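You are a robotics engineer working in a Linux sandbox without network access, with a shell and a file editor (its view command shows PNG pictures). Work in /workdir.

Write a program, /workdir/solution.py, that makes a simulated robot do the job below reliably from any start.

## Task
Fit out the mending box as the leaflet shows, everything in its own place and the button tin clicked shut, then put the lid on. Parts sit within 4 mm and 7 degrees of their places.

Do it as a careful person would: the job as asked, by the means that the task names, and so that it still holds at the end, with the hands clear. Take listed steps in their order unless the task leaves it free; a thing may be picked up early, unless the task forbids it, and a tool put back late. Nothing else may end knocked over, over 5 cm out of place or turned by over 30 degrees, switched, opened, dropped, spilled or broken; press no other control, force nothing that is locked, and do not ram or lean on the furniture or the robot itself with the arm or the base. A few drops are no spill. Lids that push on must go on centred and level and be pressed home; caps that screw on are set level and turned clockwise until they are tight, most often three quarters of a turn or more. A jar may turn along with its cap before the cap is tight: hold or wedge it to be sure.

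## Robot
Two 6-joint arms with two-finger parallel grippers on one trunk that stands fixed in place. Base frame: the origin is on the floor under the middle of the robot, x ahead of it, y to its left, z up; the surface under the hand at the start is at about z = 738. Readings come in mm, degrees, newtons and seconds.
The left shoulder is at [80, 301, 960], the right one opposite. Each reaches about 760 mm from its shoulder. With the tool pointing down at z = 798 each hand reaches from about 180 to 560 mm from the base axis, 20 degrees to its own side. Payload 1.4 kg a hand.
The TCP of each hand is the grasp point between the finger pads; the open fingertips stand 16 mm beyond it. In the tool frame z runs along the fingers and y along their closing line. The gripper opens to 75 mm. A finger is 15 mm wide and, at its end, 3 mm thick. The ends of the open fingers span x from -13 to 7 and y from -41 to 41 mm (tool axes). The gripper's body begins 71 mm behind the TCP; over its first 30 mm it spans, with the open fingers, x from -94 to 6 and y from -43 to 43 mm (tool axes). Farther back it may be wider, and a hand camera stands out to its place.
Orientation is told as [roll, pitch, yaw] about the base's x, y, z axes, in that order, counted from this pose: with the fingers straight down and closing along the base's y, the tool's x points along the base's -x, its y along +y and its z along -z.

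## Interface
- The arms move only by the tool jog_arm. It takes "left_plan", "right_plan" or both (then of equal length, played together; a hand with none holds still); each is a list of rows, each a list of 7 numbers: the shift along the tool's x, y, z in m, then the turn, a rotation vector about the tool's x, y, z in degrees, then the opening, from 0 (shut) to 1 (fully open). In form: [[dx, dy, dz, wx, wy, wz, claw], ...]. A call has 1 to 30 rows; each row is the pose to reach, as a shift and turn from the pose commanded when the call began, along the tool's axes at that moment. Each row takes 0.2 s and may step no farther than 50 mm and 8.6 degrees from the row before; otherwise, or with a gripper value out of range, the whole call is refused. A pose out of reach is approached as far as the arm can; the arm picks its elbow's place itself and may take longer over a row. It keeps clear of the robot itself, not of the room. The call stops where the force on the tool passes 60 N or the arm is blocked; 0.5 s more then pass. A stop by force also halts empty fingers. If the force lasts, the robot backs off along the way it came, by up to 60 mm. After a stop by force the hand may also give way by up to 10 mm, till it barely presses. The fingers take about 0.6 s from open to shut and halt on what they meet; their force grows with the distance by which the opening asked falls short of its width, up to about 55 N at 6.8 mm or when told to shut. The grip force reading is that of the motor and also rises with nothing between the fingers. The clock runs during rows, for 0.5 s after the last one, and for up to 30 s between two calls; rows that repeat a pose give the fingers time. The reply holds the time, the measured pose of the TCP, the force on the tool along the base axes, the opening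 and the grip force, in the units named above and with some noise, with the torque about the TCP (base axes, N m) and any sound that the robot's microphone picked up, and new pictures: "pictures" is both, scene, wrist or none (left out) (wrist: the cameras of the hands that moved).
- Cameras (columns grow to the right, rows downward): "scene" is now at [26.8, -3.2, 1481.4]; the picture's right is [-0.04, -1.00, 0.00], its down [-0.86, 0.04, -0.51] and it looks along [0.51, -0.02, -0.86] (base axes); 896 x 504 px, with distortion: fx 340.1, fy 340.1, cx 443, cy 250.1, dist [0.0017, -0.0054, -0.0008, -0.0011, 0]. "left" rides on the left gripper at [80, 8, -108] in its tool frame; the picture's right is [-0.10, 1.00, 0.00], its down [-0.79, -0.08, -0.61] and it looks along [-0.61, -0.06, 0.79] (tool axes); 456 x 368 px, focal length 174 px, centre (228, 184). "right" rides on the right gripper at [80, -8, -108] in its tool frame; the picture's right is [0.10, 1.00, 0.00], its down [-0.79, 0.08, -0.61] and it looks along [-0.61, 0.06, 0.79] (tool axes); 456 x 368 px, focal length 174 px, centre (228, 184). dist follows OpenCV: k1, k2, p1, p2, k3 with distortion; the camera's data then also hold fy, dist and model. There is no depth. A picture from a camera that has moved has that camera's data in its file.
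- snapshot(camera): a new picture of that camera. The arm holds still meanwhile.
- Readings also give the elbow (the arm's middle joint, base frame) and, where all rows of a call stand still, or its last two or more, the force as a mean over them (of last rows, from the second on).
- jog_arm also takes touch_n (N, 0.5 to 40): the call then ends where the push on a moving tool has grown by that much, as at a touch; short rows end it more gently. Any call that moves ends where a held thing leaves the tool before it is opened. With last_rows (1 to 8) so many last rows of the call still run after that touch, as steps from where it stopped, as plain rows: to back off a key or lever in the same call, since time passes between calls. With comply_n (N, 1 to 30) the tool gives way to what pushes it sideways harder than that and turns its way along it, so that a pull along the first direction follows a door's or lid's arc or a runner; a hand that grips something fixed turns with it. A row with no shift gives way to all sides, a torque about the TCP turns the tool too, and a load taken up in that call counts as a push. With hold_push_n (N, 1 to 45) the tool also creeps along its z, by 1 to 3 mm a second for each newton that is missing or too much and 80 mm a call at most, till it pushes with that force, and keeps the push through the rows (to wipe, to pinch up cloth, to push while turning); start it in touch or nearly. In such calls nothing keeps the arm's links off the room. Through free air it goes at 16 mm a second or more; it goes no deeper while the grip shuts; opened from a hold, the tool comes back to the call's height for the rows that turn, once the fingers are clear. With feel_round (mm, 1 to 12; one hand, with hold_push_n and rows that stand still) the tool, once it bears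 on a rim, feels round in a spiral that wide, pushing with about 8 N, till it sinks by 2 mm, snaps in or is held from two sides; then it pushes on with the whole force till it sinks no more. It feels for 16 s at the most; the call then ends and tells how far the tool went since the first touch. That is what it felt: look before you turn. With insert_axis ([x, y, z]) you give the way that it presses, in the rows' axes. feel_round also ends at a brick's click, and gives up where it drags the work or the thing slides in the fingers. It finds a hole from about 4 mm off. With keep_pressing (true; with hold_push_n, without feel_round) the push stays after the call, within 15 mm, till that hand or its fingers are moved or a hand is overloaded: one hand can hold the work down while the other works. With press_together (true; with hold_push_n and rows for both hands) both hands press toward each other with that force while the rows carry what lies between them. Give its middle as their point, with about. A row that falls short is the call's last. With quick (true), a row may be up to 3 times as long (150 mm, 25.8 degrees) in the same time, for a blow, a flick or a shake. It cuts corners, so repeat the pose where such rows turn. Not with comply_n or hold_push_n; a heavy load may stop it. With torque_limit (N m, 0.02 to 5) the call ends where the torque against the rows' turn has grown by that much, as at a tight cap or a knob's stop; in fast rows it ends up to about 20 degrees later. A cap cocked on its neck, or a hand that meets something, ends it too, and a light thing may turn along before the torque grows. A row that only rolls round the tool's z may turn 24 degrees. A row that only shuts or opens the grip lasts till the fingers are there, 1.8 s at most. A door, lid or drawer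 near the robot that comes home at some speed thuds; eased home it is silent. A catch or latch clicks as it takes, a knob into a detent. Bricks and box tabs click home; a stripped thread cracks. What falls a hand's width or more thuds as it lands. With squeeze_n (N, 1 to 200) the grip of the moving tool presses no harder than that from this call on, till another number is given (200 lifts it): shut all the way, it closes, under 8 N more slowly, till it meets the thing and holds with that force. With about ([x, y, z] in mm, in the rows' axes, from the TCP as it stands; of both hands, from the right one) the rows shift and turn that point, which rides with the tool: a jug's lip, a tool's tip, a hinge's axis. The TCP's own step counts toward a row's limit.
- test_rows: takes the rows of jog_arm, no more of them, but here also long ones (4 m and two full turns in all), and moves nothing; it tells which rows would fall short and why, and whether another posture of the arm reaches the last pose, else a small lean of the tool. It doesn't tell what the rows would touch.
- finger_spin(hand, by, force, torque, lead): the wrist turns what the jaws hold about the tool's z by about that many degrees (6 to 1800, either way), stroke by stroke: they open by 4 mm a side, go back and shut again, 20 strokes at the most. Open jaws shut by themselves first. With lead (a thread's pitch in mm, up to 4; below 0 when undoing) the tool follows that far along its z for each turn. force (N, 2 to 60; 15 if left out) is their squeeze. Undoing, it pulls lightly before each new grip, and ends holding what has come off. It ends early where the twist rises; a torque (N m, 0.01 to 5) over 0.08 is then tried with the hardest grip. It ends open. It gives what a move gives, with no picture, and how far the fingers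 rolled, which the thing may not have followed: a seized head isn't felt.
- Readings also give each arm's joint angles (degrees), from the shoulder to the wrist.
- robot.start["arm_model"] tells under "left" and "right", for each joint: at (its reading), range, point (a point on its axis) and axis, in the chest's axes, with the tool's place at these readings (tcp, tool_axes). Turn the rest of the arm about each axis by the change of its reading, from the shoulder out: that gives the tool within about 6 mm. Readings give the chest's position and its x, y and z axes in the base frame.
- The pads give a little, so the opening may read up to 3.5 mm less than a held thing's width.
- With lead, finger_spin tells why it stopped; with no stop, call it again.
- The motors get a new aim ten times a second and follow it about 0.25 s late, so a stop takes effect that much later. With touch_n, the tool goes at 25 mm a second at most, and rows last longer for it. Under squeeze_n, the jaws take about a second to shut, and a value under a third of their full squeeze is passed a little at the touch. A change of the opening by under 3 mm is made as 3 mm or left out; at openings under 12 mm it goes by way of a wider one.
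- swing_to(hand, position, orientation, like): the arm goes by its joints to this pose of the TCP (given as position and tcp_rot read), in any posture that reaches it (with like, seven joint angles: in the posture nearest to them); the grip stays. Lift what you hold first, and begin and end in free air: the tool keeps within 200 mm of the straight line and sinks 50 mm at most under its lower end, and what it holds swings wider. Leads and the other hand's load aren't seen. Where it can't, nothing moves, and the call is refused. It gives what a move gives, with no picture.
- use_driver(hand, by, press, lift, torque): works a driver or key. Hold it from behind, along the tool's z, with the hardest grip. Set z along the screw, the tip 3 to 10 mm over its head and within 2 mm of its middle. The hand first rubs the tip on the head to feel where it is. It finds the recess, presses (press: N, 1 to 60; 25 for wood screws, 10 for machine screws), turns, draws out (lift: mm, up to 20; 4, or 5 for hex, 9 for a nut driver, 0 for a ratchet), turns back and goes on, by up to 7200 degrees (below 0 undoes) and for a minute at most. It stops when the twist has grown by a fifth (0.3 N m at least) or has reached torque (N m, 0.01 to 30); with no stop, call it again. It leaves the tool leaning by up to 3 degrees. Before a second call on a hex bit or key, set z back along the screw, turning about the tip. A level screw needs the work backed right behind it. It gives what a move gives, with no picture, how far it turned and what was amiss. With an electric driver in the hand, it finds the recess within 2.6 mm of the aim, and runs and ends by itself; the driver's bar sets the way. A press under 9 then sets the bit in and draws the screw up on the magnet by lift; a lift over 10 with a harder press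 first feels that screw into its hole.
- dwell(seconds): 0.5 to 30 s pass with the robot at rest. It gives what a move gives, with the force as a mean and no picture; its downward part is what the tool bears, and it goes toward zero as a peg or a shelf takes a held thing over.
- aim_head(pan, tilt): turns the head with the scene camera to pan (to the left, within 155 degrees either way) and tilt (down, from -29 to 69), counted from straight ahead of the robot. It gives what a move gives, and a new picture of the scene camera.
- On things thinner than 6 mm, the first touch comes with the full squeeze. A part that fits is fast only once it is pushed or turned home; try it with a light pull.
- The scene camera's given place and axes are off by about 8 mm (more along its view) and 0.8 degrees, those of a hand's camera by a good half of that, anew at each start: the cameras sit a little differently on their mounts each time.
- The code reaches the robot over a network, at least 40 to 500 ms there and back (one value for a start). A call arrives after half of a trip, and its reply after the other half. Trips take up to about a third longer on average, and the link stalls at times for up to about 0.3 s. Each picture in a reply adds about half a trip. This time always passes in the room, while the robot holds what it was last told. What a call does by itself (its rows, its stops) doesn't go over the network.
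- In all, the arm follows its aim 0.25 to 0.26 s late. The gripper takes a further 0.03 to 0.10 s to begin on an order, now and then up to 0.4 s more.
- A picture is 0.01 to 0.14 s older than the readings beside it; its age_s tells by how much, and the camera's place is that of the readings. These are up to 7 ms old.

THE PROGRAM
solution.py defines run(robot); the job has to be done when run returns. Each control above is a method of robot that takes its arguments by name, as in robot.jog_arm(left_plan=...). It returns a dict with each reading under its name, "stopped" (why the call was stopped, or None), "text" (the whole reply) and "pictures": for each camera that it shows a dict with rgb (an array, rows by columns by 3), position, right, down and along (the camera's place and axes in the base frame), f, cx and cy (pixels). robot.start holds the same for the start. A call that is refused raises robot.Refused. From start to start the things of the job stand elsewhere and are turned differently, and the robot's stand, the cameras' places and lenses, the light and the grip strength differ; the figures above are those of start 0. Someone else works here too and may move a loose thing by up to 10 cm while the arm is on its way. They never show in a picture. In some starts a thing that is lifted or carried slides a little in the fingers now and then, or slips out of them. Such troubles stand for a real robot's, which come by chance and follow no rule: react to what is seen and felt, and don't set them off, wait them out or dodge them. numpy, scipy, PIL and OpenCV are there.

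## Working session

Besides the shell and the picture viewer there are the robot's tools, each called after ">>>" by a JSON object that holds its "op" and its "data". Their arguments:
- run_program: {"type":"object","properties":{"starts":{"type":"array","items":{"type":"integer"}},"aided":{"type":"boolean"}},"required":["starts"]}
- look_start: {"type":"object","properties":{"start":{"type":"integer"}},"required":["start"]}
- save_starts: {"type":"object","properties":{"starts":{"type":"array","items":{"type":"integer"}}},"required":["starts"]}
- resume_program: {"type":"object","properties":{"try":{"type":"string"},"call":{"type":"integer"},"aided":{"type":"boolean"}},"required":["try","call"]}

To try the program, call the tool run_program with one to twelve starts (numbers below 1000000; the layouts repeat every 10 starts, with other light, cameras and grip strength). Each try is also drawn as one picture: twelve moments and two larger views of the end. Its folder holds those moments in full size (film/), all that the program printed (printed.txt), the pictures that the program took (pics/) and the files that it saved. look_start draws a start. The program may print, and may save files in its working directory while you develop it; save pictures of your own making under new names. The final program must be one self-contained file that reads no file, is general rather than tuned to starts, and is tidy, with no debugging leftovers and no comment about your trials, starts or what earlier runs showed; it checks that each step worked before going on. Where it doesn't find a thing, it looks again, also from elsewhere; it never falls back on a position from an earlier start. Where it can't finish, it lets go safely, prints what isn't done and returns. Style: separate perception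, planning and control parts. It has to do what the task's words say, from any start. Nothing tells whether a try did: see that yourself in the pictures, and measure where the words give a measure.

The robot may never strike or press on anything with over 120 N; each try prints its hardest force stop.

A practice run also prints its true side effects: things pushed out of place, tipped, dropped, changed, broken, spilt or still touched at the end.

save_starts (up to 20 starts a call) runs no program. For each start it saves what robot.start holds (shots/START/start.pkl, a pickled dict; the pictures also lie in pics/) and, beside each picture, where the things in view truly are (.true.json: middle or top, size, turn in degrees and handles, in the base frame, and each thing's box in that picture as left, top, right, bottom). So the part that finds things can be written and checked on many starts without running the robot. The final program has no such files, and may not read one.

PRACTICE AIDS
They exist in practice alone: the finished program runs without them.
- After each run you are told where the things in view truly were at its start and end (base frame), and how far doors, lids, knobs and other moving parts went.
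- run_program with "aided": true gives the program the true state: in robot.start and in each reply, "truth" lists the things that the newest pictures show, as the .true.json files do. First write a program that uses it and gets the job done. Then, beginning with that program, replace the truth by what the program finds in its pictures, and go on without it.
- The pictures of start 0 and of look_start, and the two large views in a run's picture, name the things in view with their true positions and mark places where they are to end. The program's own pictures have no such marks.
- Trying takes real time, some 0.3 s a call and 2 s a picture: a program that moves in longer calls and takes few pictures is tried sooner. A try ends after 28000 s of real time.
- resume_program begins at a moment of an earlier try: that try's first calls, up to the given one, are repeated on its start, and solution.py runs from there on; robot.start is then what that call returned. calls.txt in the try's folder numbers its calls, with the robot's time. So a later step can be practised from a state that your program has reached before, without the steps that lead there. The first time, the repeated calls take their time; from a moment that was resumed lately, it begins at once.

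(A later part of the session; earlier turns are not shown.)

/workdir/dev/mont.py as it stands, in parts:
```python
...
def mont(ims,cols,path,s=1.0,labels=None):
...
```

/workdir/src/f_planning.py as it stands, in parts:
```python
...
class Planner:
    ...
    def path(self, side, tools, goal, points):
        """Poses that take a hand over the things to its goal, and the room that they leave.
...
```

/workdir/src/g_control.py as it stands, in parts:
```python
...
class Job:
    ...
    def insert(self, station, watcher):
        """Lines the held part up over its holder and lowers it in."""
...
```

```bash
cd /workdir && cat dev/wrap.py dev/hooks.py dev/build.py dev/rp.py dev/dv.py dev/lg.sh dev/ed.py
```

```text
# ---------------- DEV WRAPPER ----------------
import os,sys,time,pickle,traceback,io
np.set_printoptions(suppress=True,linewidth=220,precision=1)
cv2.setNumThreads(1)
_G=globals()
class _P(pickle.Pickler):
    def persistent_id(s,o):
        if isinstance(o,type) and _G.get(o.__name__) is o and o.__module__==Body.__module__: return o.__name__
        if o is PLATFORM: return 'PLATFORM'
class _U(pickle.Unpickler):
    def persistent_load(s,n): return _G[n]
class D: bad=0;n=0;log=None;depth=0;truth={};job=None;t0=time.time();pics=True;rt=0;fresh={}
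def LOG(*a): print(f'{D.n:4d} {D.rt:5.0f}s '+' '*D.depth,*a,file=D.log,flush=True)
def _tn(n): return {'box lid':'mending box lid','box':'mending box'}.get(n,n.replace(' reel',' thread reel').rstrip(' 12'))
def _st(p):
    if p is None or p.T is None: return 'None'
    L=D.truth.get(_tn(p.name),[]);s=f'{p.centre.round(1)} tilt {angle_between(p.T[:3,2],UP):.0f} cert {p.certainty:.2f}'
    if L: s+=f" terr {min((p.centre-t['centre'] for t in L),key=length).round(1)}"+('' if D.fresh[_tn(p.name)]==D.n else '(old)')
    return s
def _pack(o):
    o=dict(o);o['pictures']={c:{**p,'rgb':cv2.imencode('.png',np.asarray(p['rgb']),[cv2.IMWRITE_PNG_COMPRESSION,1])[1]} for c,p in (o.get('pictures') or {}).items()};return o
def _unpack(o):
    o=dict(o);o['pictures']={c:{**p,'rgb':cv2.imdecode(p['rgb'],1)} for c,p in o['pictures'].items()};return o
def _seen(name,kw,o):
    D.n+=1;D.rt=o['t'];T={}
    for t in o.get('truth') or []: T.setdefault(t['name'],[]).append(t);D.fresh[t['name']]=D.n
    D.truth.update(T)
    sides=[c for c in SIDES if c+'_plan' in kw];c=sides[-1] if sides else 'left'
    extra=[l for l in o['text'].split('\n') if not l.startswith(('t:','left_','right_','chest','head','left joints allow','right joints allow','pictures','truth')) and 'pics/' not in l]
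    LOG('.',name[:3],''.join(x[0] for x in sides),len(kw.get(c+'_plan',[])),{k:(np.round(v,2).tolist() if isinstance(v,list) else v) for k,v in kw.items() if '_plan' not in k} or '',o[c+'_position'],'F',o[c+'_contact_force'],'w',o[c+'_grip_width'],' | '.join(extra).replace('the force on the tool changed by as much as was asked; the commanded pose now lies on the row\'s line, as far along as the tool got','touch')[:400])
class Rec:
    def __init__(s,r): s.r,s.start,s.Refused,s.f=r,r.start,r.Refused,open('rec.pkl','wb');pickle.dump((D.n,'start',{},_pack(r.start)),s.f)
    def __getattr__(s,name):
        def call(**kw):
            if os.path.exists('/workdir/STOP') or time.time()-D.t0>MAXT: raise KeyboardInterrupt
            o=getattr(s.r,name)(**kw);_seen(name,kw,o);pickle.dump((D.n,name,kw,_pack(o)),s.f);s.f.flush();return o
        return call
def _ov(tag,body,views,world):
    if not D.pics or body is None or body.T is None or not views: return
    ims=[]
    for v in views[-3:]:
        c=v.project(body.centre).clip(0,v.size);r=float(np.clip(1.5*body.reach*v.f/length(body.centre-v.eye),30,190));s=150/r
        M=np.array([[s,0,150-c[0]*s],[0,s,150-c[1]*s]]);im=cv2.warpAffine(np.clip(v.rgb*1.15,0,255).astype(np.uint8),M,(300,300),flags=cv2.INTER_CUBIC)
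        w=body.outward(body.edges(v.eye)[0]);w=w[v.sees(w,[body]+world.fixed()+world.known(body)+v.hands,.3)]
        for p in v.project(w): cv2.circle(im,tuple(np.int32((M@[*p,1])*16).tolist()),10,(0,255,255),-1,cv2.LINE_AA,4)
        ims.append(im)
    im=np.hstack(ims)[...,::-1].copy();cv2.putText(im,f'{D.n} {tag} {body.name}',(3,14),0,.5,(0,255,255),1)
    os.makedirs('ov',exist_ok=True);cv2.imwrite(f"ov/{D.n:04d}_{tag}_{body.name.replace(' ','_')}.jpg",im)
def _hook(cls,name,after=None,before=None):
    f=getattr(cls,name)
    def g(s,*a,**k):
        if before: before(s,*a,**k)
        t=time.process_time();D.depth+=1
        try: r=f(s,*a,**k)
        except Mishap as e:
            if not hasattr(e,'told'): e.told=1;LOG('MISHAP',name,e);D.bad+=1
            raise
        finally: D.depth-=1
        m=after and after(s,r,*a,**k)
        if m: LOG(name,m,f'[{time.process_time()-t:.1f}s]')
        return r
    setattr(cls,name,g)
def _tl(T): return 'None' if T is None else f'{T[:3,3].round()} tilt {angle_between(T[:3,2],-UP):.0f}'
def _ck(s,part):
    r=s.arms.robot;s.arms.robot=None
    if D.pics:
        with open(f'ck{D.n}.pkl','wb') as f: _P(f).dump((D.n,s,D.truth,D.fresh))
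    s.arms.robot=r;LOG('ATTEMPT',part.name,part.failures,f'real {time.time()-D.t0:.0f} cpu {time.process_time():.0f}')
    if os.path.exists('/workdir/STOP') or os.path.exists('STOP') or part.name==STOP_AT or D.bad>=MAXBAD: raise KeyboardInterrupt
exec(open('/workdir/dev/hooks.py').read())
_run=run
def _load(path,robot):
    D.n,job,D.truth,D.fresh=_U(open(path,'rb')).load();job.arms.robot=robot;return job
def run(robot):
    D.log=open('log.txt','w');init=Job.__init__
    def keep(s,r):
        if RESUME: s.__dict__.update(_load(RESUME,r).__dict__);s.arms.reply=r.start;Job.get_bearings=lambda s:None;refresh(s)
        else: init(s,r)
        D.job=s
    Job.__init__=keep
    try: _run(Rec(robot))
    except KeyboardInterrupt: print('stopped')
    except Exception: traceback.print_exc(file=D.log);print(traceback.format_exc()[-500:])
    LOG('END',[p.name for p in D.job.world.parts if not p.seated],f'real {time.time()-D.t0:.0f} cpu {time.process_time():.0f}')
def refresh(job):
    "take new models into a checkpoint"
    for p,q in zip(job.world.parts,sum(leaflet_steps(job.world.box.scale),[])):
        p.__dict__.update({k:v for k,v in q.__dict__.items() if k not in('T','certainty','seated','failures','last_seen') or not hasattr(p,k)})
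    job.planner.grips={}
def _sh(p):
    L=D.truth.get(_tn(p.name));e=min(length(p.centre-t['centre']) for t in L) if L and p.T is not None else 0
    return ''.join(x[:3].capitalize() for x in p.name.replace('needle ','').split())+f':{p.certainty*100:.0f}'+f'!{e:.0f}'*(e>7)
_hook(World,'register',lambda s,r,v,*a:f'{v.camera} agr {v.agreement:.2f} surprise {v.surprise:.1f} box {s.calibration["box"]} scale {s.box.scale:.3f}')
_hook(World,'review',lambda s,r,p,V:_ov('review',p,V,s) or f'{p.name} {r} {_st(p)}')
_hook(World,'search_for',lambda s,r,P,V:' '.join(_sh(p) for p in P))
_hook(World,'notch_side',lambda s,r,p,V:f'{r:.2f}')
_hook(World,'survey',lambda s,r,V:str([(b.name,b.centre.round().tolist()) for b in s.fixed()+s.known()]))
_hook(World,'in_hand',lambda s,r,p,T,V:_ov('held',r or p,V,s) or (f'{p.name} agr {r.agreement:.2f} moved(tool) {(difference(r.T,p.T).reshape(2,3)@T[:3,:3]).ravel()} off seat {difference(p.likest(r.T,s.seat(p)),s.seat(p))} own-only {difference(s.fitted(p,p.T,V[-1:],HELD,T[:3,:3]).T,r.T) if len(V)>1 else 0} {_st(r).split("terr")[-1]}' if r else 'NONE'))
_hook(World,'check_seat',lambda s,r,p,V:_ov('seat',p,V,s) or f'{p.name} {r} '+('None' if p.T is None else f'off {difference(p.likest(p.T,s.seat(p)),s.seat(p))} {_st(p)}'))
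_hook(Planner,'pick',lambda s,r,p,*a:f'{p.name} cost {r[0]:.1f} {r[1]} {_tl(r[2])} width {r[3]} stations {len(r[4])}')
_hook(Planner,'put',lambda s,r,p,*a:f'cost {r[0]:.1f} {_tl(r[2])} '+(f'onward {r[1].onward:.1f} tilt {angle_between(r[1].T[:3,2],UP):.0f}' if r[1] else ''))
_hook(Planner,'hindrance',lambda s,r,p:r and r.name)
_hook(Planner,'viewpoint',lambda s,r,side,*a:f'{side} cost {r[0]:.1f} {_tl(r[1])}')
_hook(Planner,'path',lambda s,r,side,*a:r[1]<=18 and f'{side} room {r[1]:.0f}')
_hook(Arms,'lower',lambda s,r,*a:f'{r:.1f}')
for _n in('take','bring','insert','set_down','press_home','check','find','recover','advance'): _hook(Job,_n,before=lambda s,*a,_n=_n:LOG('>',_n))
_hook(Job,'attempt',before=_ck)
"build.py final | build.py [stop=NAME] [resume=runs/x/ckN.pkl]"
import sys,glob,os
s=''.join(open(f).read() for f in sorted(glob.glob('/workdir/src/[a-z]_*.py')))
a=dict(x.split('=',1) for x in sys.argv[1:] if '=' in x)
if 'final' not in sys.argv:
    s=s.replace('import copy\n',"import os;os.environ['OMP_NUM_THREADS']=os.environ['OPENBLAS_NUM_THREADS']='1';import copy\n",1)
    s+=f"\nMAXT={a.get('maxt',5000)};MAXBAD={a.get('bad',4)};STOP_AT={a.get('stop')!r};RESUME={a.get('resume') and os.path.abspath(a['resume'])!r}\n"+open('/workdir/dev/wrap.py').read().replace("exec(open('/workdir/dev/hooks.py').read())",open('/workdir/dev/hooks.py').read())
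    if 'extra' in a: s+='\n'+open(a['extra']).read()
compile(s,'solution.py','exec');open('/workdir/solution.py','w').write(s);print(len(s.split('\n')),'lines')
"exec this: replay helpers.  job=replay('006_start5',ck=None,until=N)"
exec(open('/workdir/dev/dv.py').read())
STOP_AT=RESUME=None;MAXBAD=99
exec(compile(open('/workdir/dev/wrap.py').read(),'/workdir/dev/wrap.py','exec'))
D.pics=False;D.log=sys.stdout
def rdir(run): return sorted(glob.glob(f'/workdir/runs/{run}*'),key=len)[0]
@functools.lru_cache(2)
def records(run):
    R={};f=open(rdir(run)+'/rec.pkl','rb')
    try:
        while True: r=pickle.load(f);R[r[0]]=r[1:]
    except Exception: return R
def reply(run,n): return _unpack(records(run)[n][2])
class End(BaseException): pass
class Replay:
    Refused=ValueError
    def __init__(s,run,until): s.run,s.until,s.start=run,until,reply(run,0)
    def __getattr__(s,name):
        def call(**kw):
            if D.n>=s.until or D.n+1 not in records(s.run): raise End
            n0,k0,o=records(s.run)[D.n+1]
            if n0!=name or set(k0)!=set(kw): LOG('DIVERGED',n0,list(k0),name,list(kw));raise End
            o=_unpack(o);_seen(name,kw,o);return o
        return call
def ckpt(run,n):
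    c=max(k for k in (int(os.path.basename(f)[2:-4]) for f in glob.glob(rdir(run)+'/ck*.pkl')) if k<=n)
    job=_load(f'{rdir(run)}/ck{c}.pkl',Replay(run,n));refresh(job);return job
def replay(run,until,fresh=False):
    try:
        if fresh: D.n=0;job=Job(Replay(run,until));job.get_bearings()
        else: job=ckpt(run,until-1)
        job.fit_out()
    except End: pass
    return job
def forward(job,run,upto):
    "advance the calibration through recorded calls without replaying decisions; returns {n:[views]}"
    V={};w=job.world
    for n in range(D.n+1,upto+1):
        o=reply(run,n);D.n=n;job.arms.reply=o
        for t in o.get('truth') or []: D.truth[t['name']]=[u for u in o['truth'] if u['name']==t['name']];D.fresh[t['name']]=n
        for c in SIDES: w.calibration.travelled(c,tool_read(o,c))
        for c in o['pictures']:
            v=w.view(o,c);V.setdefault(n,[]).append(v)
            if c!='scene' and length(v.eye-w.box.centre)<400 and v.shows(v.project(w.box.centre)): w.register(v)
    return V
import sys,glob,pickle,time,json,os
os.environ['OMP_NUM_THREADS']=os.environ['OPENBLAS_NUM_THREADS']='1'
sys.path.insert(0,'/workdir/dev')
from mont import mont
for f in sorted(glob.glob('/workdir/src/[a-z]_*.py')): exec(compile(open(f).read(),f,'exec'),globals())
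np.set_printoptions(suppress=True,linewidth=200,precision=2)
def render(view,bodies,s=1):
    W,H=view.size*s
    g=np.stack(np.meshgrid((np.arange(W)+.5)/s-.5,(np.arange(H)+.5)/s-.5),-1)
    return np.clip(trace(bodies,view.eye,view.rays(g).reshape(-1,3))[1],0,255).reshape(H,W,3).astype(np.uint8)
def overlay(view,bodies,s=3,box=None,others=(),gain=1.0,col=(0,255,255)):
    x0,y0,x1,y1=box if box is not None else (0,0,*view.size)
    M=np.array([[s,0,-x0*s+(s-1)/2],[0,s,-y0*s+(s-1)/2]],float)
    im=cv2.warpAffine(np.clip(view.rgb*gain,0,255).astype(np.uint8),M,(int((x1-x0)*s),int((y1-y0)*s)),flags=cv2.INTER_CUBIC)
    for b in bodies:
        P,Tn=b.edges(view.eye);w=b.outward(P);d=np.linalg.norm(w-view.eye,axis=1)
        k=(trace(list(bodies)+list(others),view.eye,unit(w-view.eye))[0]>d-.3)&view.shows(view.project(w))
        for p,q in zip(view.project(b.outward(P[k]-.6*Tn[k])),view.project(b.outward(P[k]+.6*Tn[k]))):
            cv2.line(im,tuple(np.int32((M@[*p,1])*16).tolist()),tuple(np.int32((M@[*q,1])*16).tolist()),col,1,cv2.LINE_AA,4)
    return im
def around(view,P,r):
    c=view.project(np.asarray(P,float));return (c[0]-r,c[1]-r,c[0]+r,c[1]+r)
def tcp(o,side):
    T=np.eye(4);T[:3,:3]=Rotation.from_euler('xyz',o[side+'_tcp_rot'],degrees=True).as_matrix()@np.diag([-1.,1,-1]);T[:3,3]=o[side+'_position'];return T
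_L={}
def getlog(s):
    if s not in _L: _L.clear();_L[s]=pickle.load(open(f'/workdir/runs/004_start{s}/log.pkl' if s<10 else '/workdir/runs/003_start3/log.pkl','rb'))
    return _L[s]
def getview(s,i):
    global CAL
    if 'CAL' not in globals(): CAL=pickle.load(open('/workdir/dev/cal1.pkl','rb'))
    o=getlog(s)[i];(c,p),=o['pictures'].items();v=View(p,c);T,B,sc=CAL[s]['T'][i];T=inverse(B)@T;T[:3,3]*=CAL[s]['scale']/sc;v.T=CAL[s]['box']@T;v.scale=CAL[s]['scale'];v.table=CAL[s]['box'][2,3]
    v.hand=[Body('hand',finger_solids(o[c+'_grip_width'])+palm_solids(75),v.T@inverse(CAL[s]['mounts'][c]))] if c!='scene' else [];return v
def patch(view,P,size=80,n=240,gain=1.15):
    "upright virtual view"
    z=unit(P-view.eye);x=unit(np.cross(z,UP));d=length(P-view.eye)
    w=View(dict(f=n*d/size,cx=n/2,cy=n/2,rgb=np.zeros((n,n,3)),right=x,down=np.cross(z,x),along=z,position=view.eye))
    g=np.stack(np.meshgrid(np.arange(n),np.arange(n)),-1)
    w.rgb=np.clip(cv2.remap(view.rgb,np.float32(view.project(view.eye+w.rays(g)*d)),None,cv2.INTER_CUBIC)*gain,0,255);return w
def truth(s,upto=45):
    T={}
    for o in getlog(s)[:upto]:
        for t in o.get('truth',[]): T[t['name']]=t
    return T

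def oldworld(s):
    "World on the exploration logs, cameras from cal1"
    v=getview(s,5);w=World(getlog(s)[0]);w.calibration.state[4]=v.scale;w.move_box(CAL[s]['box'])
    def V(i):
        v=getview(s,i);v.reply=getlog(s)[i];v.hands=v.hand+[b for c in SIDES if c!=v.camera for b in limb_bodies(c,tcp(v.reply,c))+[hand_body(75).at(tcp(v.reply,c))]];return v
    return w,V
def tname(n): return {'box lid':'mending box lid','box':'mending box'}.get(n,n.replace(' reel',' thread reel').rstrip(' 12'))
def terr(p,L):
    E=[(length((p.centre-t['centre'])),t) for t in L if t['name']==tname(p.name)]
    return min(E,key=lambda e:e[0]) if E else (-1,None)
def short(n): return ''.join(x[:3].capitalize() for x in n.replace('needle ','').split())
#!/bin/bash
# lg.sh run from to [j] : compact log
awk -v a=${2:-0} -v b=${3:-99999} '($1+0>=a && $1+0<=b) || $1+0==0' /workdir/runs/$1*/log.txt | grep -vE "${4:+^$}${4:- \. (jog|aim)|viewpoint|> (advance|find)|register .* surprise [12]?[0-9]\.}" | sed -E 's/ +/ /g; s/\[ /\[/g; s/ \]/\]/g; s/\. / /g; s/\.\]/]/g; s/ \[[0-4]\.[0-9]s\]//; s/^ ?([0-9]+) [0-9]+s/\1/; s/ scale [0-9.]+//; s/(width [0-9]+)\.[0-9]+/\1/' | cut -c1-${W:-200}
def sub(p,*pairs):
    p='/workdir/src/'+p if '/' not in p else p
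    s=open(p).read()
    for a,b in zip(pairs[::2],pairs[1::2]):
        assert s.count(a)==1,(p,a,s.count(a));s=s.replace(a,b)
    open(p,'w').write(s)
def cut(p,a,b,new):
    "replace from a up to (not incl.) b"
    p='/workdir/src/'+p if '/' not in p else p
    s=open(p).read();assert s.count(a)==1,(a,s.count(a));i=s.index(a);j=s.index(b,i+1) if b else len(s)
    open(p,'w').write(s[:i]+new+s[j:])
```

```bash
cd /workdir && W=260 dev/lg.sh 010 123 218 j | cut -c1-230; ls runs/010_start3/ov | tr '\n' ' '; cat dev/mont.py
```

```text
123 ATTEMPT black reel 0 real 154 cpu 4
123 > advance
123 > find
123 viewpoint left cost 2.1 [763 305 868] tilt 62
123 path left room 10
123 path right room 5
124  jog r 11 [266.8, -86.6, 996.4] F [1.8, 1.5, 0.1] w 10.9 
125  jog r 11 [333.5, -282.0, 976.6] F [1.5, -0.2, 0.3] w 10.9 
126  jog l 21 [760.5, 303.6, 870.0] F [-3.8, 0.4, 0.8] w 75.0 
127  jog l 1 {'pictures': 'wrist'} [760.6, 303.7, 870.5] F [-1.9, -0.5, 0.2] w 75.0 
127 review black reel True [791.8 339.3 767.4] tilt 0 cert 0.29 terr [3.8 2.3 -1.6]
127 pick black reel cost 13.7 left [781 339 791] tilt 60 width 26 stations 36 [6.5s]
127 > take
128  jog l 17 [780.6, 340.0, 841.2] F [0.3, -0.8, 0.5] w 46.0 
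129  jog l 1 {'pictures': 'wrist'} [780.6, 340.0, 841.3] F [0.4, -0.4, 0.7] w 46.0 
129 review black reel True [793.2 339.1 768.7] tilt 0 cert 0.29 terr [5.2 2.1 -0.3]
130  jog l 1 [781.9, 340.3, 832.4] F [-1.2, -0.3, 0.8] w 46.0 
131  jog l 8 {'touch_n': 5} [781.5, 339.8, 796.0] F [-1.7, 0.1, 0.9] w 46.0 
131 lower -0.4
132  jog l 1 {'pictures': 'wrist'} [781.6, 339.8, 796.2] F [-2.2, -0.5, 0.2] w 46.0 
132 review black reel True [792.6 338.8 768.9] tilt 0 cert 0.19 terr [4.6 1.8 -0.1]
133  jog l 1 {'touch_n': 5} [780.5, 338.6, 795.3] F [-2.4, -0.5, 1.1] w 46.0 
133 lower -1.3
134  jog l 1 {'squeeze_n': 22} [781.4, 339.0, 796.4] F [2.2, 1.0, 0.4] w 25.6 
135  jog l 9 [779.9, 339.0, 855.1] F [0.2, 0.4, 0.0] w 25.6 left hand out of reach, approached as far as the arm can: row 7 (row 7: the arm is stretched; short by 9.0 mm and 0.0 degrees)
135 > bring
135 put cost 6.2 [414 -113 801] tilt 60 onward 0.0 tilt 0
135 path left room -16
136  jog r 2 [334.6, -282.3, 976.2] F [-0.5, -0.1, 0.0] w 10.9 
137  jog r 5 [330.9, -291.7, 976.0] F [0.0, -0.4, -0.5] w 10.9 
137 path left room -37
138  jog r 2 [331.4, -291.9, 976.0] F [0.5, 0.6, -0.2] w 10.9 
139  jog r 17 [189.4, -541.7, 976.7] F [0.4, -0.7, 0.6] w 10.9 
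140  jog l 24 [777.2, 339.2, 872.6] F [-1.6, -0.1, 0.4] w 25.6 left hand out of reach, approached as far as the arm can: row 1 (row 1: the arm is stretched; short by 10.0 mm and 0.0 degrees)
141  jog l 24 [482.0, -53.2, 945.2] F [-1.3, 0.7, 0.7] w 25.6 left hand out of reach, approached as far as the arm can: row 17 (row 17: joint 4 at its end (1 is at the shoulder); short by 11.0 mm and 1.0 degrees)
141 viewpoint right cost 3.2 [459 -182 883] tilt 67
142  jog r 24 [450.2, -319.3, 896.0] F [-0.1, -0.3, 0.8] w 74.9 
143  jog r 5 [453.2, -178.3, 879.7] F [-1.5, 1.1, 0.7] w 74.9 
144  jog lr 1 {'pictures': 'wrist'} [453.5, -178.7, 879.5] F [-0.8, 0.6, 0.0] w 74.9 
144 register right agr 0.66 surprise 28.6 box [409.7 14.7 741.3 -109.3]
144 in_hand black reel agr 0.65 moved(tool) [-4 -0 -0.9 0.2 -0 -0.3] off seat [63.1 57.8 145.5 -3.9 9.1 0.3] own-only [1.4 0.6 -0 1.2 -2.3 -0] [5.4 0.4 0.9]
144 > insert
145  jog l 12 [410.7, -113.2, 839.0] F [-0.2, 1.9, 0.7] w 25.6 
146  jog lr 1 {'pictures': 'wrist'} [453.5, -178.7, 879.5] F [0.0, -0.6, 0.8] w 74.9 
146 register right agr 0.54 surprise 0.7 box [409.7 14.7 741.3 -109.3]
146 register left agr 0.49 surprise 5.1 box [409.6 14.8 741.3 -109.3]
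146 in_hand black reel agr 0.62 moved(tool) [1.2 0.5 -1.2 -0.7 3.2 1.2] off seat [-0.9 1.8 40.1 0.2 3.9 0.1] own-only [1.2 0.3 0.3 0.1 -2.6 0] [3.9 0.6 -0.1]
147  jog l 1 [408.2, -112.9, 836.7] F [0.7, -2.5, -0.7] w 25.6 
148  jog lr 1 {'pictures': 'wrist'} [453.5, -178.7, 879.5] F [0.2, -0.2, -0.4] w 74.9 
148 register right agr 0.54 surprise 1.3 box [409.6 14.8 741.3 -109.3]
148 register left agr 0.56 surprise 37.8 box [409.4 14.9 741.3 -109.3]
148 in_hand black reel agr 0.61 moved(tool) [0.5 -0.5 -1.1 0.5 3.3 -1.1] off seat [-0.3 2.6 37.8 -1.9 2.6 0] own-only [2.7 1.3 0.6 2 -3.4 0] [4.8 0.4 0.6]
149  jog l 1 [408.0, -112.8, 836.4] F [0.0, -1.9, 0.2] w 25.6 left hand out of reach, approached as far as the arm can: row 1 (row 1: the arm would meet the other arm; short by 4.0 mm and 3.0 degrees)
150  jog lr 1 {'pictures': 'wrist'} [453.5, -178.7, 879.5] F [-0.5, 1.4, -0.2] w 74.9 
150 register right agr 0.54 surprise 1.1 box [409.4 14.9 741.3 -109.3]
150 register left agr 0.56 surprise 39.9 box [409.2 14.9 741.3 -109.3]
150 in_hand black reel agr 0.67 moved(tool) [-0.2 0 0.1 -0.1 -0.2 0.2] off seat [-0.3 2.7 37.9 -1.6 2.5 -0] own-only [2.5 1.1 0.4 1.6 -3.1 0] [4.7 0.4 0.6]
151  jog l 1 [408.0, -112.8, 836.4] F [1.5, -1.5, -0.2] w 25.6 left hand out of reach, approached as far as the arm can: row 1 (row 1: the arm would meet the other arm; short by 3.0 mm and 3.0 degrees)
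152  jog l 9 {'touch_n': 4} [408.0, -112.8, 836.4] F [0.5, -1.3, -0.1] w 25.6 left hand out of reach, approached as far as the arm can: row 1 (row 1: the arm would meet the other arm; short by 5.0 mm and 0.0 degrees)
152 lower 42.5
153  jog l 1 [408.6, -113.2, 842.0] F [1.2, -2.1, -1.0] w 25.6 
154  jog l 1 [408.2, -114.2, 843.0] F [0.1, 1.8, -0.5] w 25.6 
155  jog lr 1 {'pictures': 'wrist'} [453.5, -178.7, 879.5] F [-0.7, 0.0, -0.5] w 74.9 
155 register right agr 0.51 surprise 1.1 box [409.2 14.9 741.3 -109.3]
155 register left agr 0.50 surprise 10.0 box [409.1 15 741.3 -109.3]
155 in_hand black reel agr 0.62 moved(tool) [-0.5 0.3 1 -0.2 -4.2 0.4] off seat [1.1 1.3 45 0.4 -1.8 -0.1] own-only [1.2 0.6 0.4 1.2 -2.4 0.1] [2.9 0.2 -0.2]
156  jog l 1 [409.0, -115.5, 841.3] F [-0.6, 0.1, 0.9] w 25.6 
157  jog lr 1 {'pictures': 'wrist'} [453.5, -178.7, 879.5] F [-0.7, 0.5, 0.8] w 74.9 
157 register right agr 0.53 surprise 0.8 box [409.1 15 741.3 -109.3]
157 register left agr 0.47 surprise 21.7 box [409 15.1 741.3 -109.2]
157 in_hand black reel agr 0.64 moved(tool) [1 0.2 -0.9 -0.5 3 1] off seat [-1.8 -2.2 42.4 -0.6 3.1 -0.2] own-only [2.5 1 0.5 1.3 -4.3 0.1] [4.3 0.3 0.2]
158  jog l 1 [408.2, -112.4, 838.2] F [0.6, -1.7, -0.4] w 25.6 
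159  jog lr 1 {'pictures': 'wrist'} [453.5, -178.7, 879.5] F [-1.5, 0.2, -0.9] w 74.9 
159 register right agr 0.53 surprise 1.4 box [409 15.1 741.3 -109.3]
159 register left agr 0.51 surprise 37.4 box [408.8 15 741.3 -109.2]
159 in_hand black reel agr 0.60 moved(tool) [-0.1 0.1 -0 -0.2 -0.6 0.5] off seat [1.8 2.3 40.9 0.6 0.2 0.3] own-only [1.9 0.8 0.5 1.1 -3.6 0.1] [3.4 0.1 -0.2]
160  jog l 1 [406.8, -114.0, 837.1] F [0.4, -1.6, -1.2] w 25.6 
161  jog l 9 {'touch_n': 5} [408.3, -114.7, 816.8] F [0.5, 0.8, 0.0] w 25.6 stopped in row 8 (left hand): touch
162  jog l 5 {'touch_n': 5} [407.9, -115.0, 814.5] F [0.9, 2.3, -0.2] w 25.6 stopped in row 3 (left hand): touch
163  jog l 5 {'touch_n': 5} [408.3, -115.3, 812.9] F [-0.3, 1.6, 0.1] w 25.6 stopped in row 4 (left hand): touch
164  jog l 4 {'touch_n': 5} [409.3, -114.9, 807.9] F [-0.4, 1.9, 0.1] w 25.6 stopped in row 4 (left hand): touch
165  jog l 3 {'touch_n': 5} [410.2, -114.1, 802.8] F [1.9, -1.1, 0.3] w 25.6 stopped in row 3 (left hand): touch
166  jog l 2 {'touch_n': 5} [408.9, -115.2, 799.1] F [0.1, 0.3, 2.5] w 25.6 
166 lower 4.1
167  jog l 1 {'squeeze_n': 200} [408.0, -112.8, 799.4] F [1.4, 1.5, 1.9] w 33.5 
168  jog l 7 [406.8, -113.6, 849.6] F [0.6, -1.2, -0.4] w 33.5 
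169  jog lr 1 {'pictures': 'wrist'} [453.5, -178.7, 879.5] F [-0.5, 0.1, 0.3] w 74.9 
169 register right agr 0.58 surprise 1.7 box [409 14.9 741.3 -109.2]
169 register left agr 0.49 surprise 11.3 box [409 15 741.3 -109.3]
169 > check
169 check_seat black reel True off [0.5 -0.8 -0.9 -0 -0.3 0] [422.8 -109.7 776.9] tilt 0 cert 0.05 terr [1.8 0.3 -2.1]
169 ATTEMPT green reel 0 real 247 cpu 18
169 > advance
169 > find
169 viewpoint left cost 1.8 [540 366 861] tilt 33
169 path left room -18
169 path right room -16
170  jog r 18 [452.4, -183.7, 882.5] F [0.3, 0.0, -1.0] w 74.9 right hand out of reach, approached as far as the arm can: row 3 (row 3: the arm would meet the other arm; short by 5.0 mm and 3.0 degrees)
170 path right room -10
171  jog r 18 [452.4, -183.7, 882.5] F [0.4, -0.4, -0.7] w 74.9 right hand out of reach, approached as far as the arm can: row 1 (row 1: the arm would meet the other arm; short by 23.0 mm and 0.0 degrees)
171 path left room -16
171 path right room -16
172  jog r 17 [452.4, -183.7, 882.5] F [-0.3, -0.1, 0.5] w 74.9 right hand out of reach, approached as far as the arm can: row 2 (row 2: the arm would meet the other arm; short by 6.0 mm and 4.0 degrees)
172 path right room -1
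173  jog r 17 [194.5, -540.2, 975.7] F [-0.9, -0.3, -1.0] w 74.9 
174  jog l 24 [556.8, 204.7, 853.3] F [1.7, -0.7, -0.4] w 74.8 
175  jog l 7 [541.0, 366.6, 858.6] F [1.8, -0.8, -0.1] w 74.8 
176  jog l 1 {'pictures': 'wrist'} [541.8, 366.7, 859.8] F [-0.8, 0.7, -0.4] w 74.8 
176 review green reel True [526.9 347.1 773.8] tilt 0 cert 0.18 terr [2.9 1.1 -1.2]
176 viewpoint left cost 2.4 [572 406 849] tilt 26
177  jog l 14 [571.6, 406.7, 849.4] F [-3.4, -1.3, -1.0] w 74.8 
178  jog l 1 {'pictures': 'wrist'} [571.8, 406.6, 849.7] F [-1.4, -0.8, -0.4] w 74.8 
178 review green reel True [526.6 346.9 774.3] tilt 0 cert 0.34 terr [2.6 0.9 -0.7]
178 review green needle case False [428.9 326.8 779.3] tilt 0 cert 0.56 terr [1.9 1.8 -1.7](old)
178 review button tin True [509.3 280.1 771.2] tilt 0 cert 0.27 terr [2.3 0.1 -0.8]
178 review pin cushion True [543.8 413.6 775] tilt 0 cert 0.25 terr [2.8 2.6 -1]
178 review darning mushroom True [451.9 367.7 781.1] tilt 0 cert 0.55 terr [1.9 2.7 0.1](old)
178 pick green reel cost 2.2 left [526 345 799] tilt 15 width 26 stations 1
178 > take
179  jog l 24 [528.8, 347.1, 843.9] F [-1.9, -0.1, -0.7] w 45.8 
180  jog l 4 [525.5, 346.3, 842.3] F [1.1, 0.2, 0.4] w 45.8 
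181  jog l 1 {'pictures': 'wrist'} [525.5, 346.3, 842.2] F [1.3, 0.9, 0.7] w 45.8 
181 review green reel True [526.9 347.7 774.7] tilt 0 cert 0.32 terr [2.9 1.7 -0.3]
182  jog l 1 [527.0, 346.5, 835.1] F [0.5, 0.5, 0.2] w 45.8 
183  jog l 8 {'touch_n': 5} [526.1, 345.7, 800.4] F [-0.2, 0.3, -0.1] w 45.8 
183 lower 0.9
184  jog l 1 {'pictures': 'wrist'} [526.1, 345.8, 799.9] F [-0.4, 0.1, 0.8] w 45.8 
184 review green reel True [526.4 345.6 773.4] tilt 0 cert 0.18 terr [2.4 -0.4 -1.6]
185  jog l 1 {'touch_n': 5} [525.6, 344.4, 798.4] F [0.4, 0.1, 0.7] w 45.8 
185 lower 0.6
186  jog l 1 {'squeeze_n': 22} [525.7, 344.6, 796.7] F [0.8, -0.2, -0.2] w 25.1 
187  jog l 9 [525.8, 344.2, 878.2] F [-1.6, -0.4, 0.3] w 25.0 
187 > bring
187 put cost 1.7 [453 -21 802] tilt 15 onward 0.0 tilt 0
188  jog l 24 [486.4, 116.9, 884.3] F [0.6, -0.8, 0.3] w 25.0 
189  jog l 14 [447.4, -24.0, 883.3] F [-1.7, 1.3, -0.7] w 25.0 
189 viewpoint right cost 3.3 [438 -156 887] tilt 46
190  jog r 24 [435.0, -298.6, 899.4] F [0.3, 0.1, -0.3] w 74.9 
191  jog r 9 [434.6, -155.2, 886.7] F [-0.3, -0.6, 0.2] w 74.9 
192  jog lr 1 {'pictures': 'wrist'} [434.4, -154.7, 886.5] F [-1.6, -0.1, 0.1] w 74.9 
192 register right agr 0.62 surprise 4.8 box [409.1 15.1 741.3 -109.3]
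192 register left agr 0.71 surprise 20.9 box [409.3 14.8 741.3 -109.2]
192 in_hand green reel agr 0.45 moved(tool) [-1.1 1.4 -2.1 -1.3 -0 0.3] off seat [0.3 -0.5 81.7 -0.1 -1.3 -0.1] own-only [-2.3 0.4 -0.1 0.5 2.1 0] [3.7 2.6 -1.5]
192 > insert
193  jog l 4 [447.9, -24.2, 844.6] F [0.5, -0.2, 0.0] w 25.0 
194  jog lr 1 {'pictures': 'wrist'} [434.5, -154.7, 886.6] F [-0.7, 0.4, 0.8] w 74.9 
194 register right agr 0.60 surprise 0.8 box [409.3 14.9 741.3 -109.2]
194 register left agr 0.68 surprise 12.3 box [409.4 14.8 741.3 -109.2]
194 in_hand green reel agr 0.51 moved(tool) [-5.4 -1.7 1.2 1.3 -4.7 -0.3] off seat [-3.9 -6.3 42.9 -4.3 2 -0.2] own-only [0.2 -0.2 0.3 -1 0.3 0] [1.2 -0.3 -2.4]
195  jog l 1 [450.8, -22.6, 843.4] F [-3.1, 1.8, -1.3] w 25.0 
196  jog lr 1 {'pictures': 'wrist'} [434.5, -154.7, 886.6] F [0.3, 1.1, 0.5] w 74.9 
196 register right agr 0.60 surprise 0.6 box [409.4 14.8 741.3 -109.2]
196 register left agr 0.69 surprise 2.7 box [409.5 14.8 741.3 -109.2]
196 in_hand green reel agr 0.46 moved(tool) [-0.2 -0.3 -0.7 0.5 -1.1 -0.1] off seat [-0 1.2 40.3 -1.1 1 0.3] own-only [-0.1 -2.1 -1.8 -0.3 -0.5 0] [1.6 -0.3 -0.9]
197  jog l 1 [448.4, -23.9, 842.7] F [0.8, -0.4, -0.1] w 25.0 
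198  jog lr 1 {'pictures': 'wrist'} [434.5, -154.7, 886.5] F [0.0, 0.6, -0.4] w 74.9 
198 register right agr 0.59 surprise 0.7 box [409.5 14.7 741.3 -109.2]
198 register left agr 0.68 surprise 4.8 box [409.5 14.7 741.3 -109.2]
198 in_hand green reel agr 0.53 moved(tool) [-0.3 -0.2 -0.4 -0 -0.5 0] off seat [-0.4 -0.8 42.2 -0.8 0.2 0.1] own-only [-0.1 -1.4 -1.8 0.3 -0.5 0] [0.9 -0.5 -1]
199  jog l 1 [448.8, -24.7, 840.1] F [2.6, -1.4, 0.5] w 25.0 
200  jog l 9 {'touch_n': 4} [448.4, -24.4, 815.6] F [0.0, 0.1, -0.3] w 25.0 stopped in row 7 (left hand): touch
201  jog l 4 {'touch_n': 4} [447.6, -25.0, 815.4] F [-1.4, 0.8, -0.2] w 25.1 stopped in row 3 (left hand): touch
201 lower 18.9
202  jog l 1 [448.7, -24.6, 819.1] F [0.7, -1.4, 0.1] w 25.0 
203  jog l 2 [447.7, -22.8, 838.1] F [-0.5, 1.0, -0.8] w 25.1 
204  jog lr 1 {'pictures': 'wrist'} [434.4, -154.8, 886.7] F [0.2, 1.1, -0.4] w 74.9 
204 register right agr 0.57 surprise 0.9 box [409.5 14.7 741.3 -109.2]
204 register left agr 0.68 surprise 5.9 box [409.7 14.7 741.3 -109.2]
204 in_hand green reel agr 0.48 moved(tool) [-1 0.1 0.5 -0.1 -0.9 0] off seat [-1.3 -0.3 36.9 -0.5 0 -0.1] own-only [0.2 -2.1 -1.9 -0.4 -0.8 0] [2.1 -0.2 -1.2]
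205  jog l 1 [450.6, -23.1, 842.4] F [-1.7, 1.8, 0.1] w 25.0 
206  jog l 9 {'touch_n': 5} [449.9, -22.5, 837.0] F [0.5, 0.4, -0.6] w 25.0 stopped in row 3 (left hand): touch
207  jog l 9 {'touch_n': 5} [450.2, -22.6, 837.6] F [-2.1, 1.0, -0.6] w 25.0 stopped in row 2 (left hand): touch
207 lower 40.0
208  jog l 1 [450.6, -22.8, 840.2] F [-1.5, 1.9, 0.1] w 25.0 
209  jog l 1 [448.6, -21.9, 838.8] F [1.1, -0.9, 0.6] w 25.0 
210  jog lr 1 {'pictures': 'wrist'} [434.4, -154.8, 886.7] F [-0.3, -0.1, -1.1] w 74.9 
210 register right agr 0.57 surprise 1.0 box [409.6 14.6 741.3 -109.2]
210 register left agr 0.69 surprise 4.1 box [409.8 14.5 741.3 -109.2]
210 in_hand green reel agr 0.50 moved(tool) [-0.1 -0 0.1 0.1 -0.1 -0] off seat [-1.2 0.7 37.5 0.2 0.5 -0.2] own-only [0.6 -2 -2 -0.2 -1.3 -0] [1.5 -0.6 -0.7]
211  jog l 1 [448.5, -22.1, 840.8] F [2.7, -1.6, -0.2] w 25.0 
212  jog l 9 {'touch_n': 6} [448.2, -23.8, 801.7] F [-0.4, 0.0, 1.9] w 25.0 stopped in row 9 (left hand): touch
213  jog l 1 {'touch_n': 6} [448.0, -23.9, 800.6] F [0.7, -0.3, 8.2] w 25.0 
213 lower 2.8
214  jog l 1 {'squeeze_n': 200} [448.1, -24.0, 801.1] F [0.5, -0.1, 0.6] w 33.0 
215  jog l 8 [448.7, -22.9, 853.0] F [-1.5, 1.2, -1.4] w 33.0 
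216  jog lr 1 {'pictures': 'wrist'} [434.4, -154.8, 886.7] F [0.4, 0.0, 0.5] w 74.9 
216 register right agr 0.58 surprise 1.5 box [409.7 14.6 741.3 -109.2]
216 register left agr 0.69 surprise 3.7 box [409.8 14.5 741.3 -109.2]
216 > check
216 check_seat green reel True off [0.7 -0.4 -0.1 -1.2 -0.3 0] [454 -23.1 777.7] tilt 1 cert -0.10 terr [3 -0.1 -1.3]
216 ATTEMPT red reel 0 real 345 cpu 34
216 > advance
216 > find
216 viewpoint left cost 2.0 [695 330 830] tilt 38
216 path left room -11
217  jog r 14 [358.0, -258.2, 979.4] F [1.6, 0.5, 0.2] w 74.9 
218  jog r 10 [337.7, -276.7, 976.5] F [-1.6, 0.0, -1.4] w 74.9 
Traceback (most recent call last):
 File "solution.py", line 2124, in attempt
 self.advance(part)
 ~~~~~~~~~~~~^^^^^^
 File "solution.py", line 2194, in g
 try: r=f(s,*a,**k)
 ~^^^^^^^^^^
 File "solution.py", line 2093, in advance
 self.insert(station, watcher)
 ~~~~~~~~~~~^^^^^^^^^^^^^^^^^^
 File "solution.py", line 2194, in g
 try: r=f(s,*a,**k)
 ~^^^^^^^^^^
 File "solution.py", line 2042, in insert
 raise Mishap("it does not go into its holder")
<run_path>.Mishap: it does not go into its holder

During handling of the above exception, another exception occurred:

Traceback (most recent call last):
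 File "solution.py", line 2239, in run
 try: _run(Rec(robot))
 ~~~~^^^^^^^^^^^^
 File "solution.py", line 2133, in run
 job.fit_out()
 ~~~~~~~~~~~^^
 File "solution.py", line 2113, in fit_out
 self.attempt(min(pending, key=self.urgency))
 ~~~~~~~~~~~~^^^^^^^^^^^^^^^^^^^^^^^^^^^^^^^^
 File "solution.py", line 2194, in g
 try: r=f(s,*a,**k)
 ~^^^^^^^^^^
 File "solution.py", line 2127, in attempt
 self.recover()
 ~~~~~~~~~~~~^^
 File "solution.py", line 2194, in g
 try: r=f(s,*a,**k)
 ~^^^^^^^^^^
 File "solution.py", line 2108, in recover
 self.set_down(self.bring(stations)[0].T)
 ~~~~~~~~~~^^^^^^^^^^
 File "solution.py", line 2194, in g
 try: r=f(s,*a,**k)
 ~^^^^^^^^^^
 File "solution.py", line 2012, in bring
 raise Mishap("it cannot be put down as it is held")
<run_path>.Mishap: it cannot be put down as it is held
0127_review_black_reel.jpg 0129_review_black_reel.jpg 0132_review_black_reel.jpg 0144_held_black_reel.jpg 0146_held_black_reel.jpg 0148_held_black_reel.jpg 0150_held_black_reel.jpg 0155_held_black_reel.jpg 0157_held_black_reel.jpg 0159_held_black_reel.jpg 0169_seat_black_reel.jpg 0176_review_green_reel.jpg 0178_review_button_tin.jpg 0178_review_darning_mushroom.jpg 0178_review_green_needle_case.jpg 0178_review_green_reel.jpg 0178_review_pin_cushion.jpg 0181_review_green_reel.jpg 0184_review_green_reel.jpg 0192_held_green_reel.jpg 0194_held_green_reel.jpg 0196_held_green_reel.jpg 0198_held_green_reel.jpg 0204_held_green_reel.jpg 0210_held_green_reel.jpg 0216_seat_green_reel.jpg 0221_review_red_reel.jpg 0223_review_red_reel.jpg 0226_review_red_reel.jpg 0232_held_red_reel.jpg 0234_held_red_reel.jpg 0240_held_red_reel.jpg 0242_held_red_reel.jpg 0249_held_red_reel.jpg 0256_held_red_reel.jpg 0265_held_red_reel.jpg import cv2,numpy as np,pickle,sys
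def mont(ims,cols,path,s=1.0,labels=None):
    out=[]
    for i,im in enumerate(ims):
        im=cv2.resize(np.ascontiguousarray(im[...,::-1]),None,fx=s,fy=s,interpolation=cv2.INTER_CUBIC if s>1 else cv2.INTER_AREA)
        if labels: cv2.putText(im,str(labels[i]),(3,14),0,.5,(0,255,255),1)
        out.append(im)
    H=max(i.shape[0] for i in out);W=max(i.shape[1] for i in out)
    out=[cv2.copyMakeBorder(i,0,H-i.shape[0],0,W-i.shape[1],0) for i in out]
    while len(out)%cols: out.append(out[0]*0)
    cv2.imwrite(path,np.vstack([np.hstack(out[i:i+cols]) for i in range(0,len(out),cols)]))
```

View /workdir/start0/pics/000_scene.png

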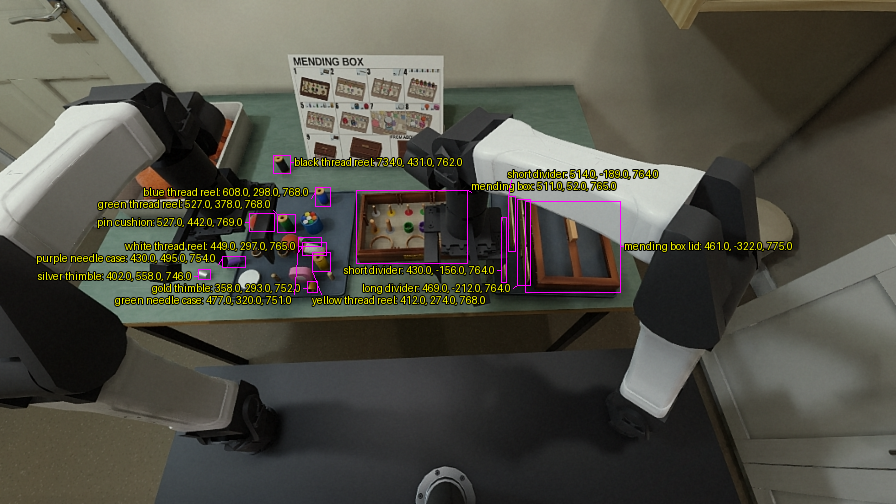

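```bash
cd /workdir && cat > dev/ovm.py <<'E'
"ovm.py run pattern [cols] [from] [to] -> v/m.png montage of overlays"
import sys,glob,cv2,os
sys.path.insert(0,'/workdir/dev')
from mont import mont
run,pat=sys.argv[1:3];cols=int(sys.argv[3]) if len(sys.argv)>3 else 3
a=int(sys.argv[4]) if len(sys.argv)>4 else 0;b=int(sys.argv[5]) if len(sys.argv)>5 else 99999
F=[f for f in sorted(glob.glob(f'/workdir/runs/{run}*/ov/*{pat}*')) if a<=int(os.path.basename(f)[:4])<=b]
print(len(F));mont([cv2.imread(f)[...,::-1] for f in F],cols,'/workdir/v/m.png',float(os.environ.get('S',1)))
E
S=0.85 python dev/ovm.py 010 held 3 157 256
```

```text
14
```

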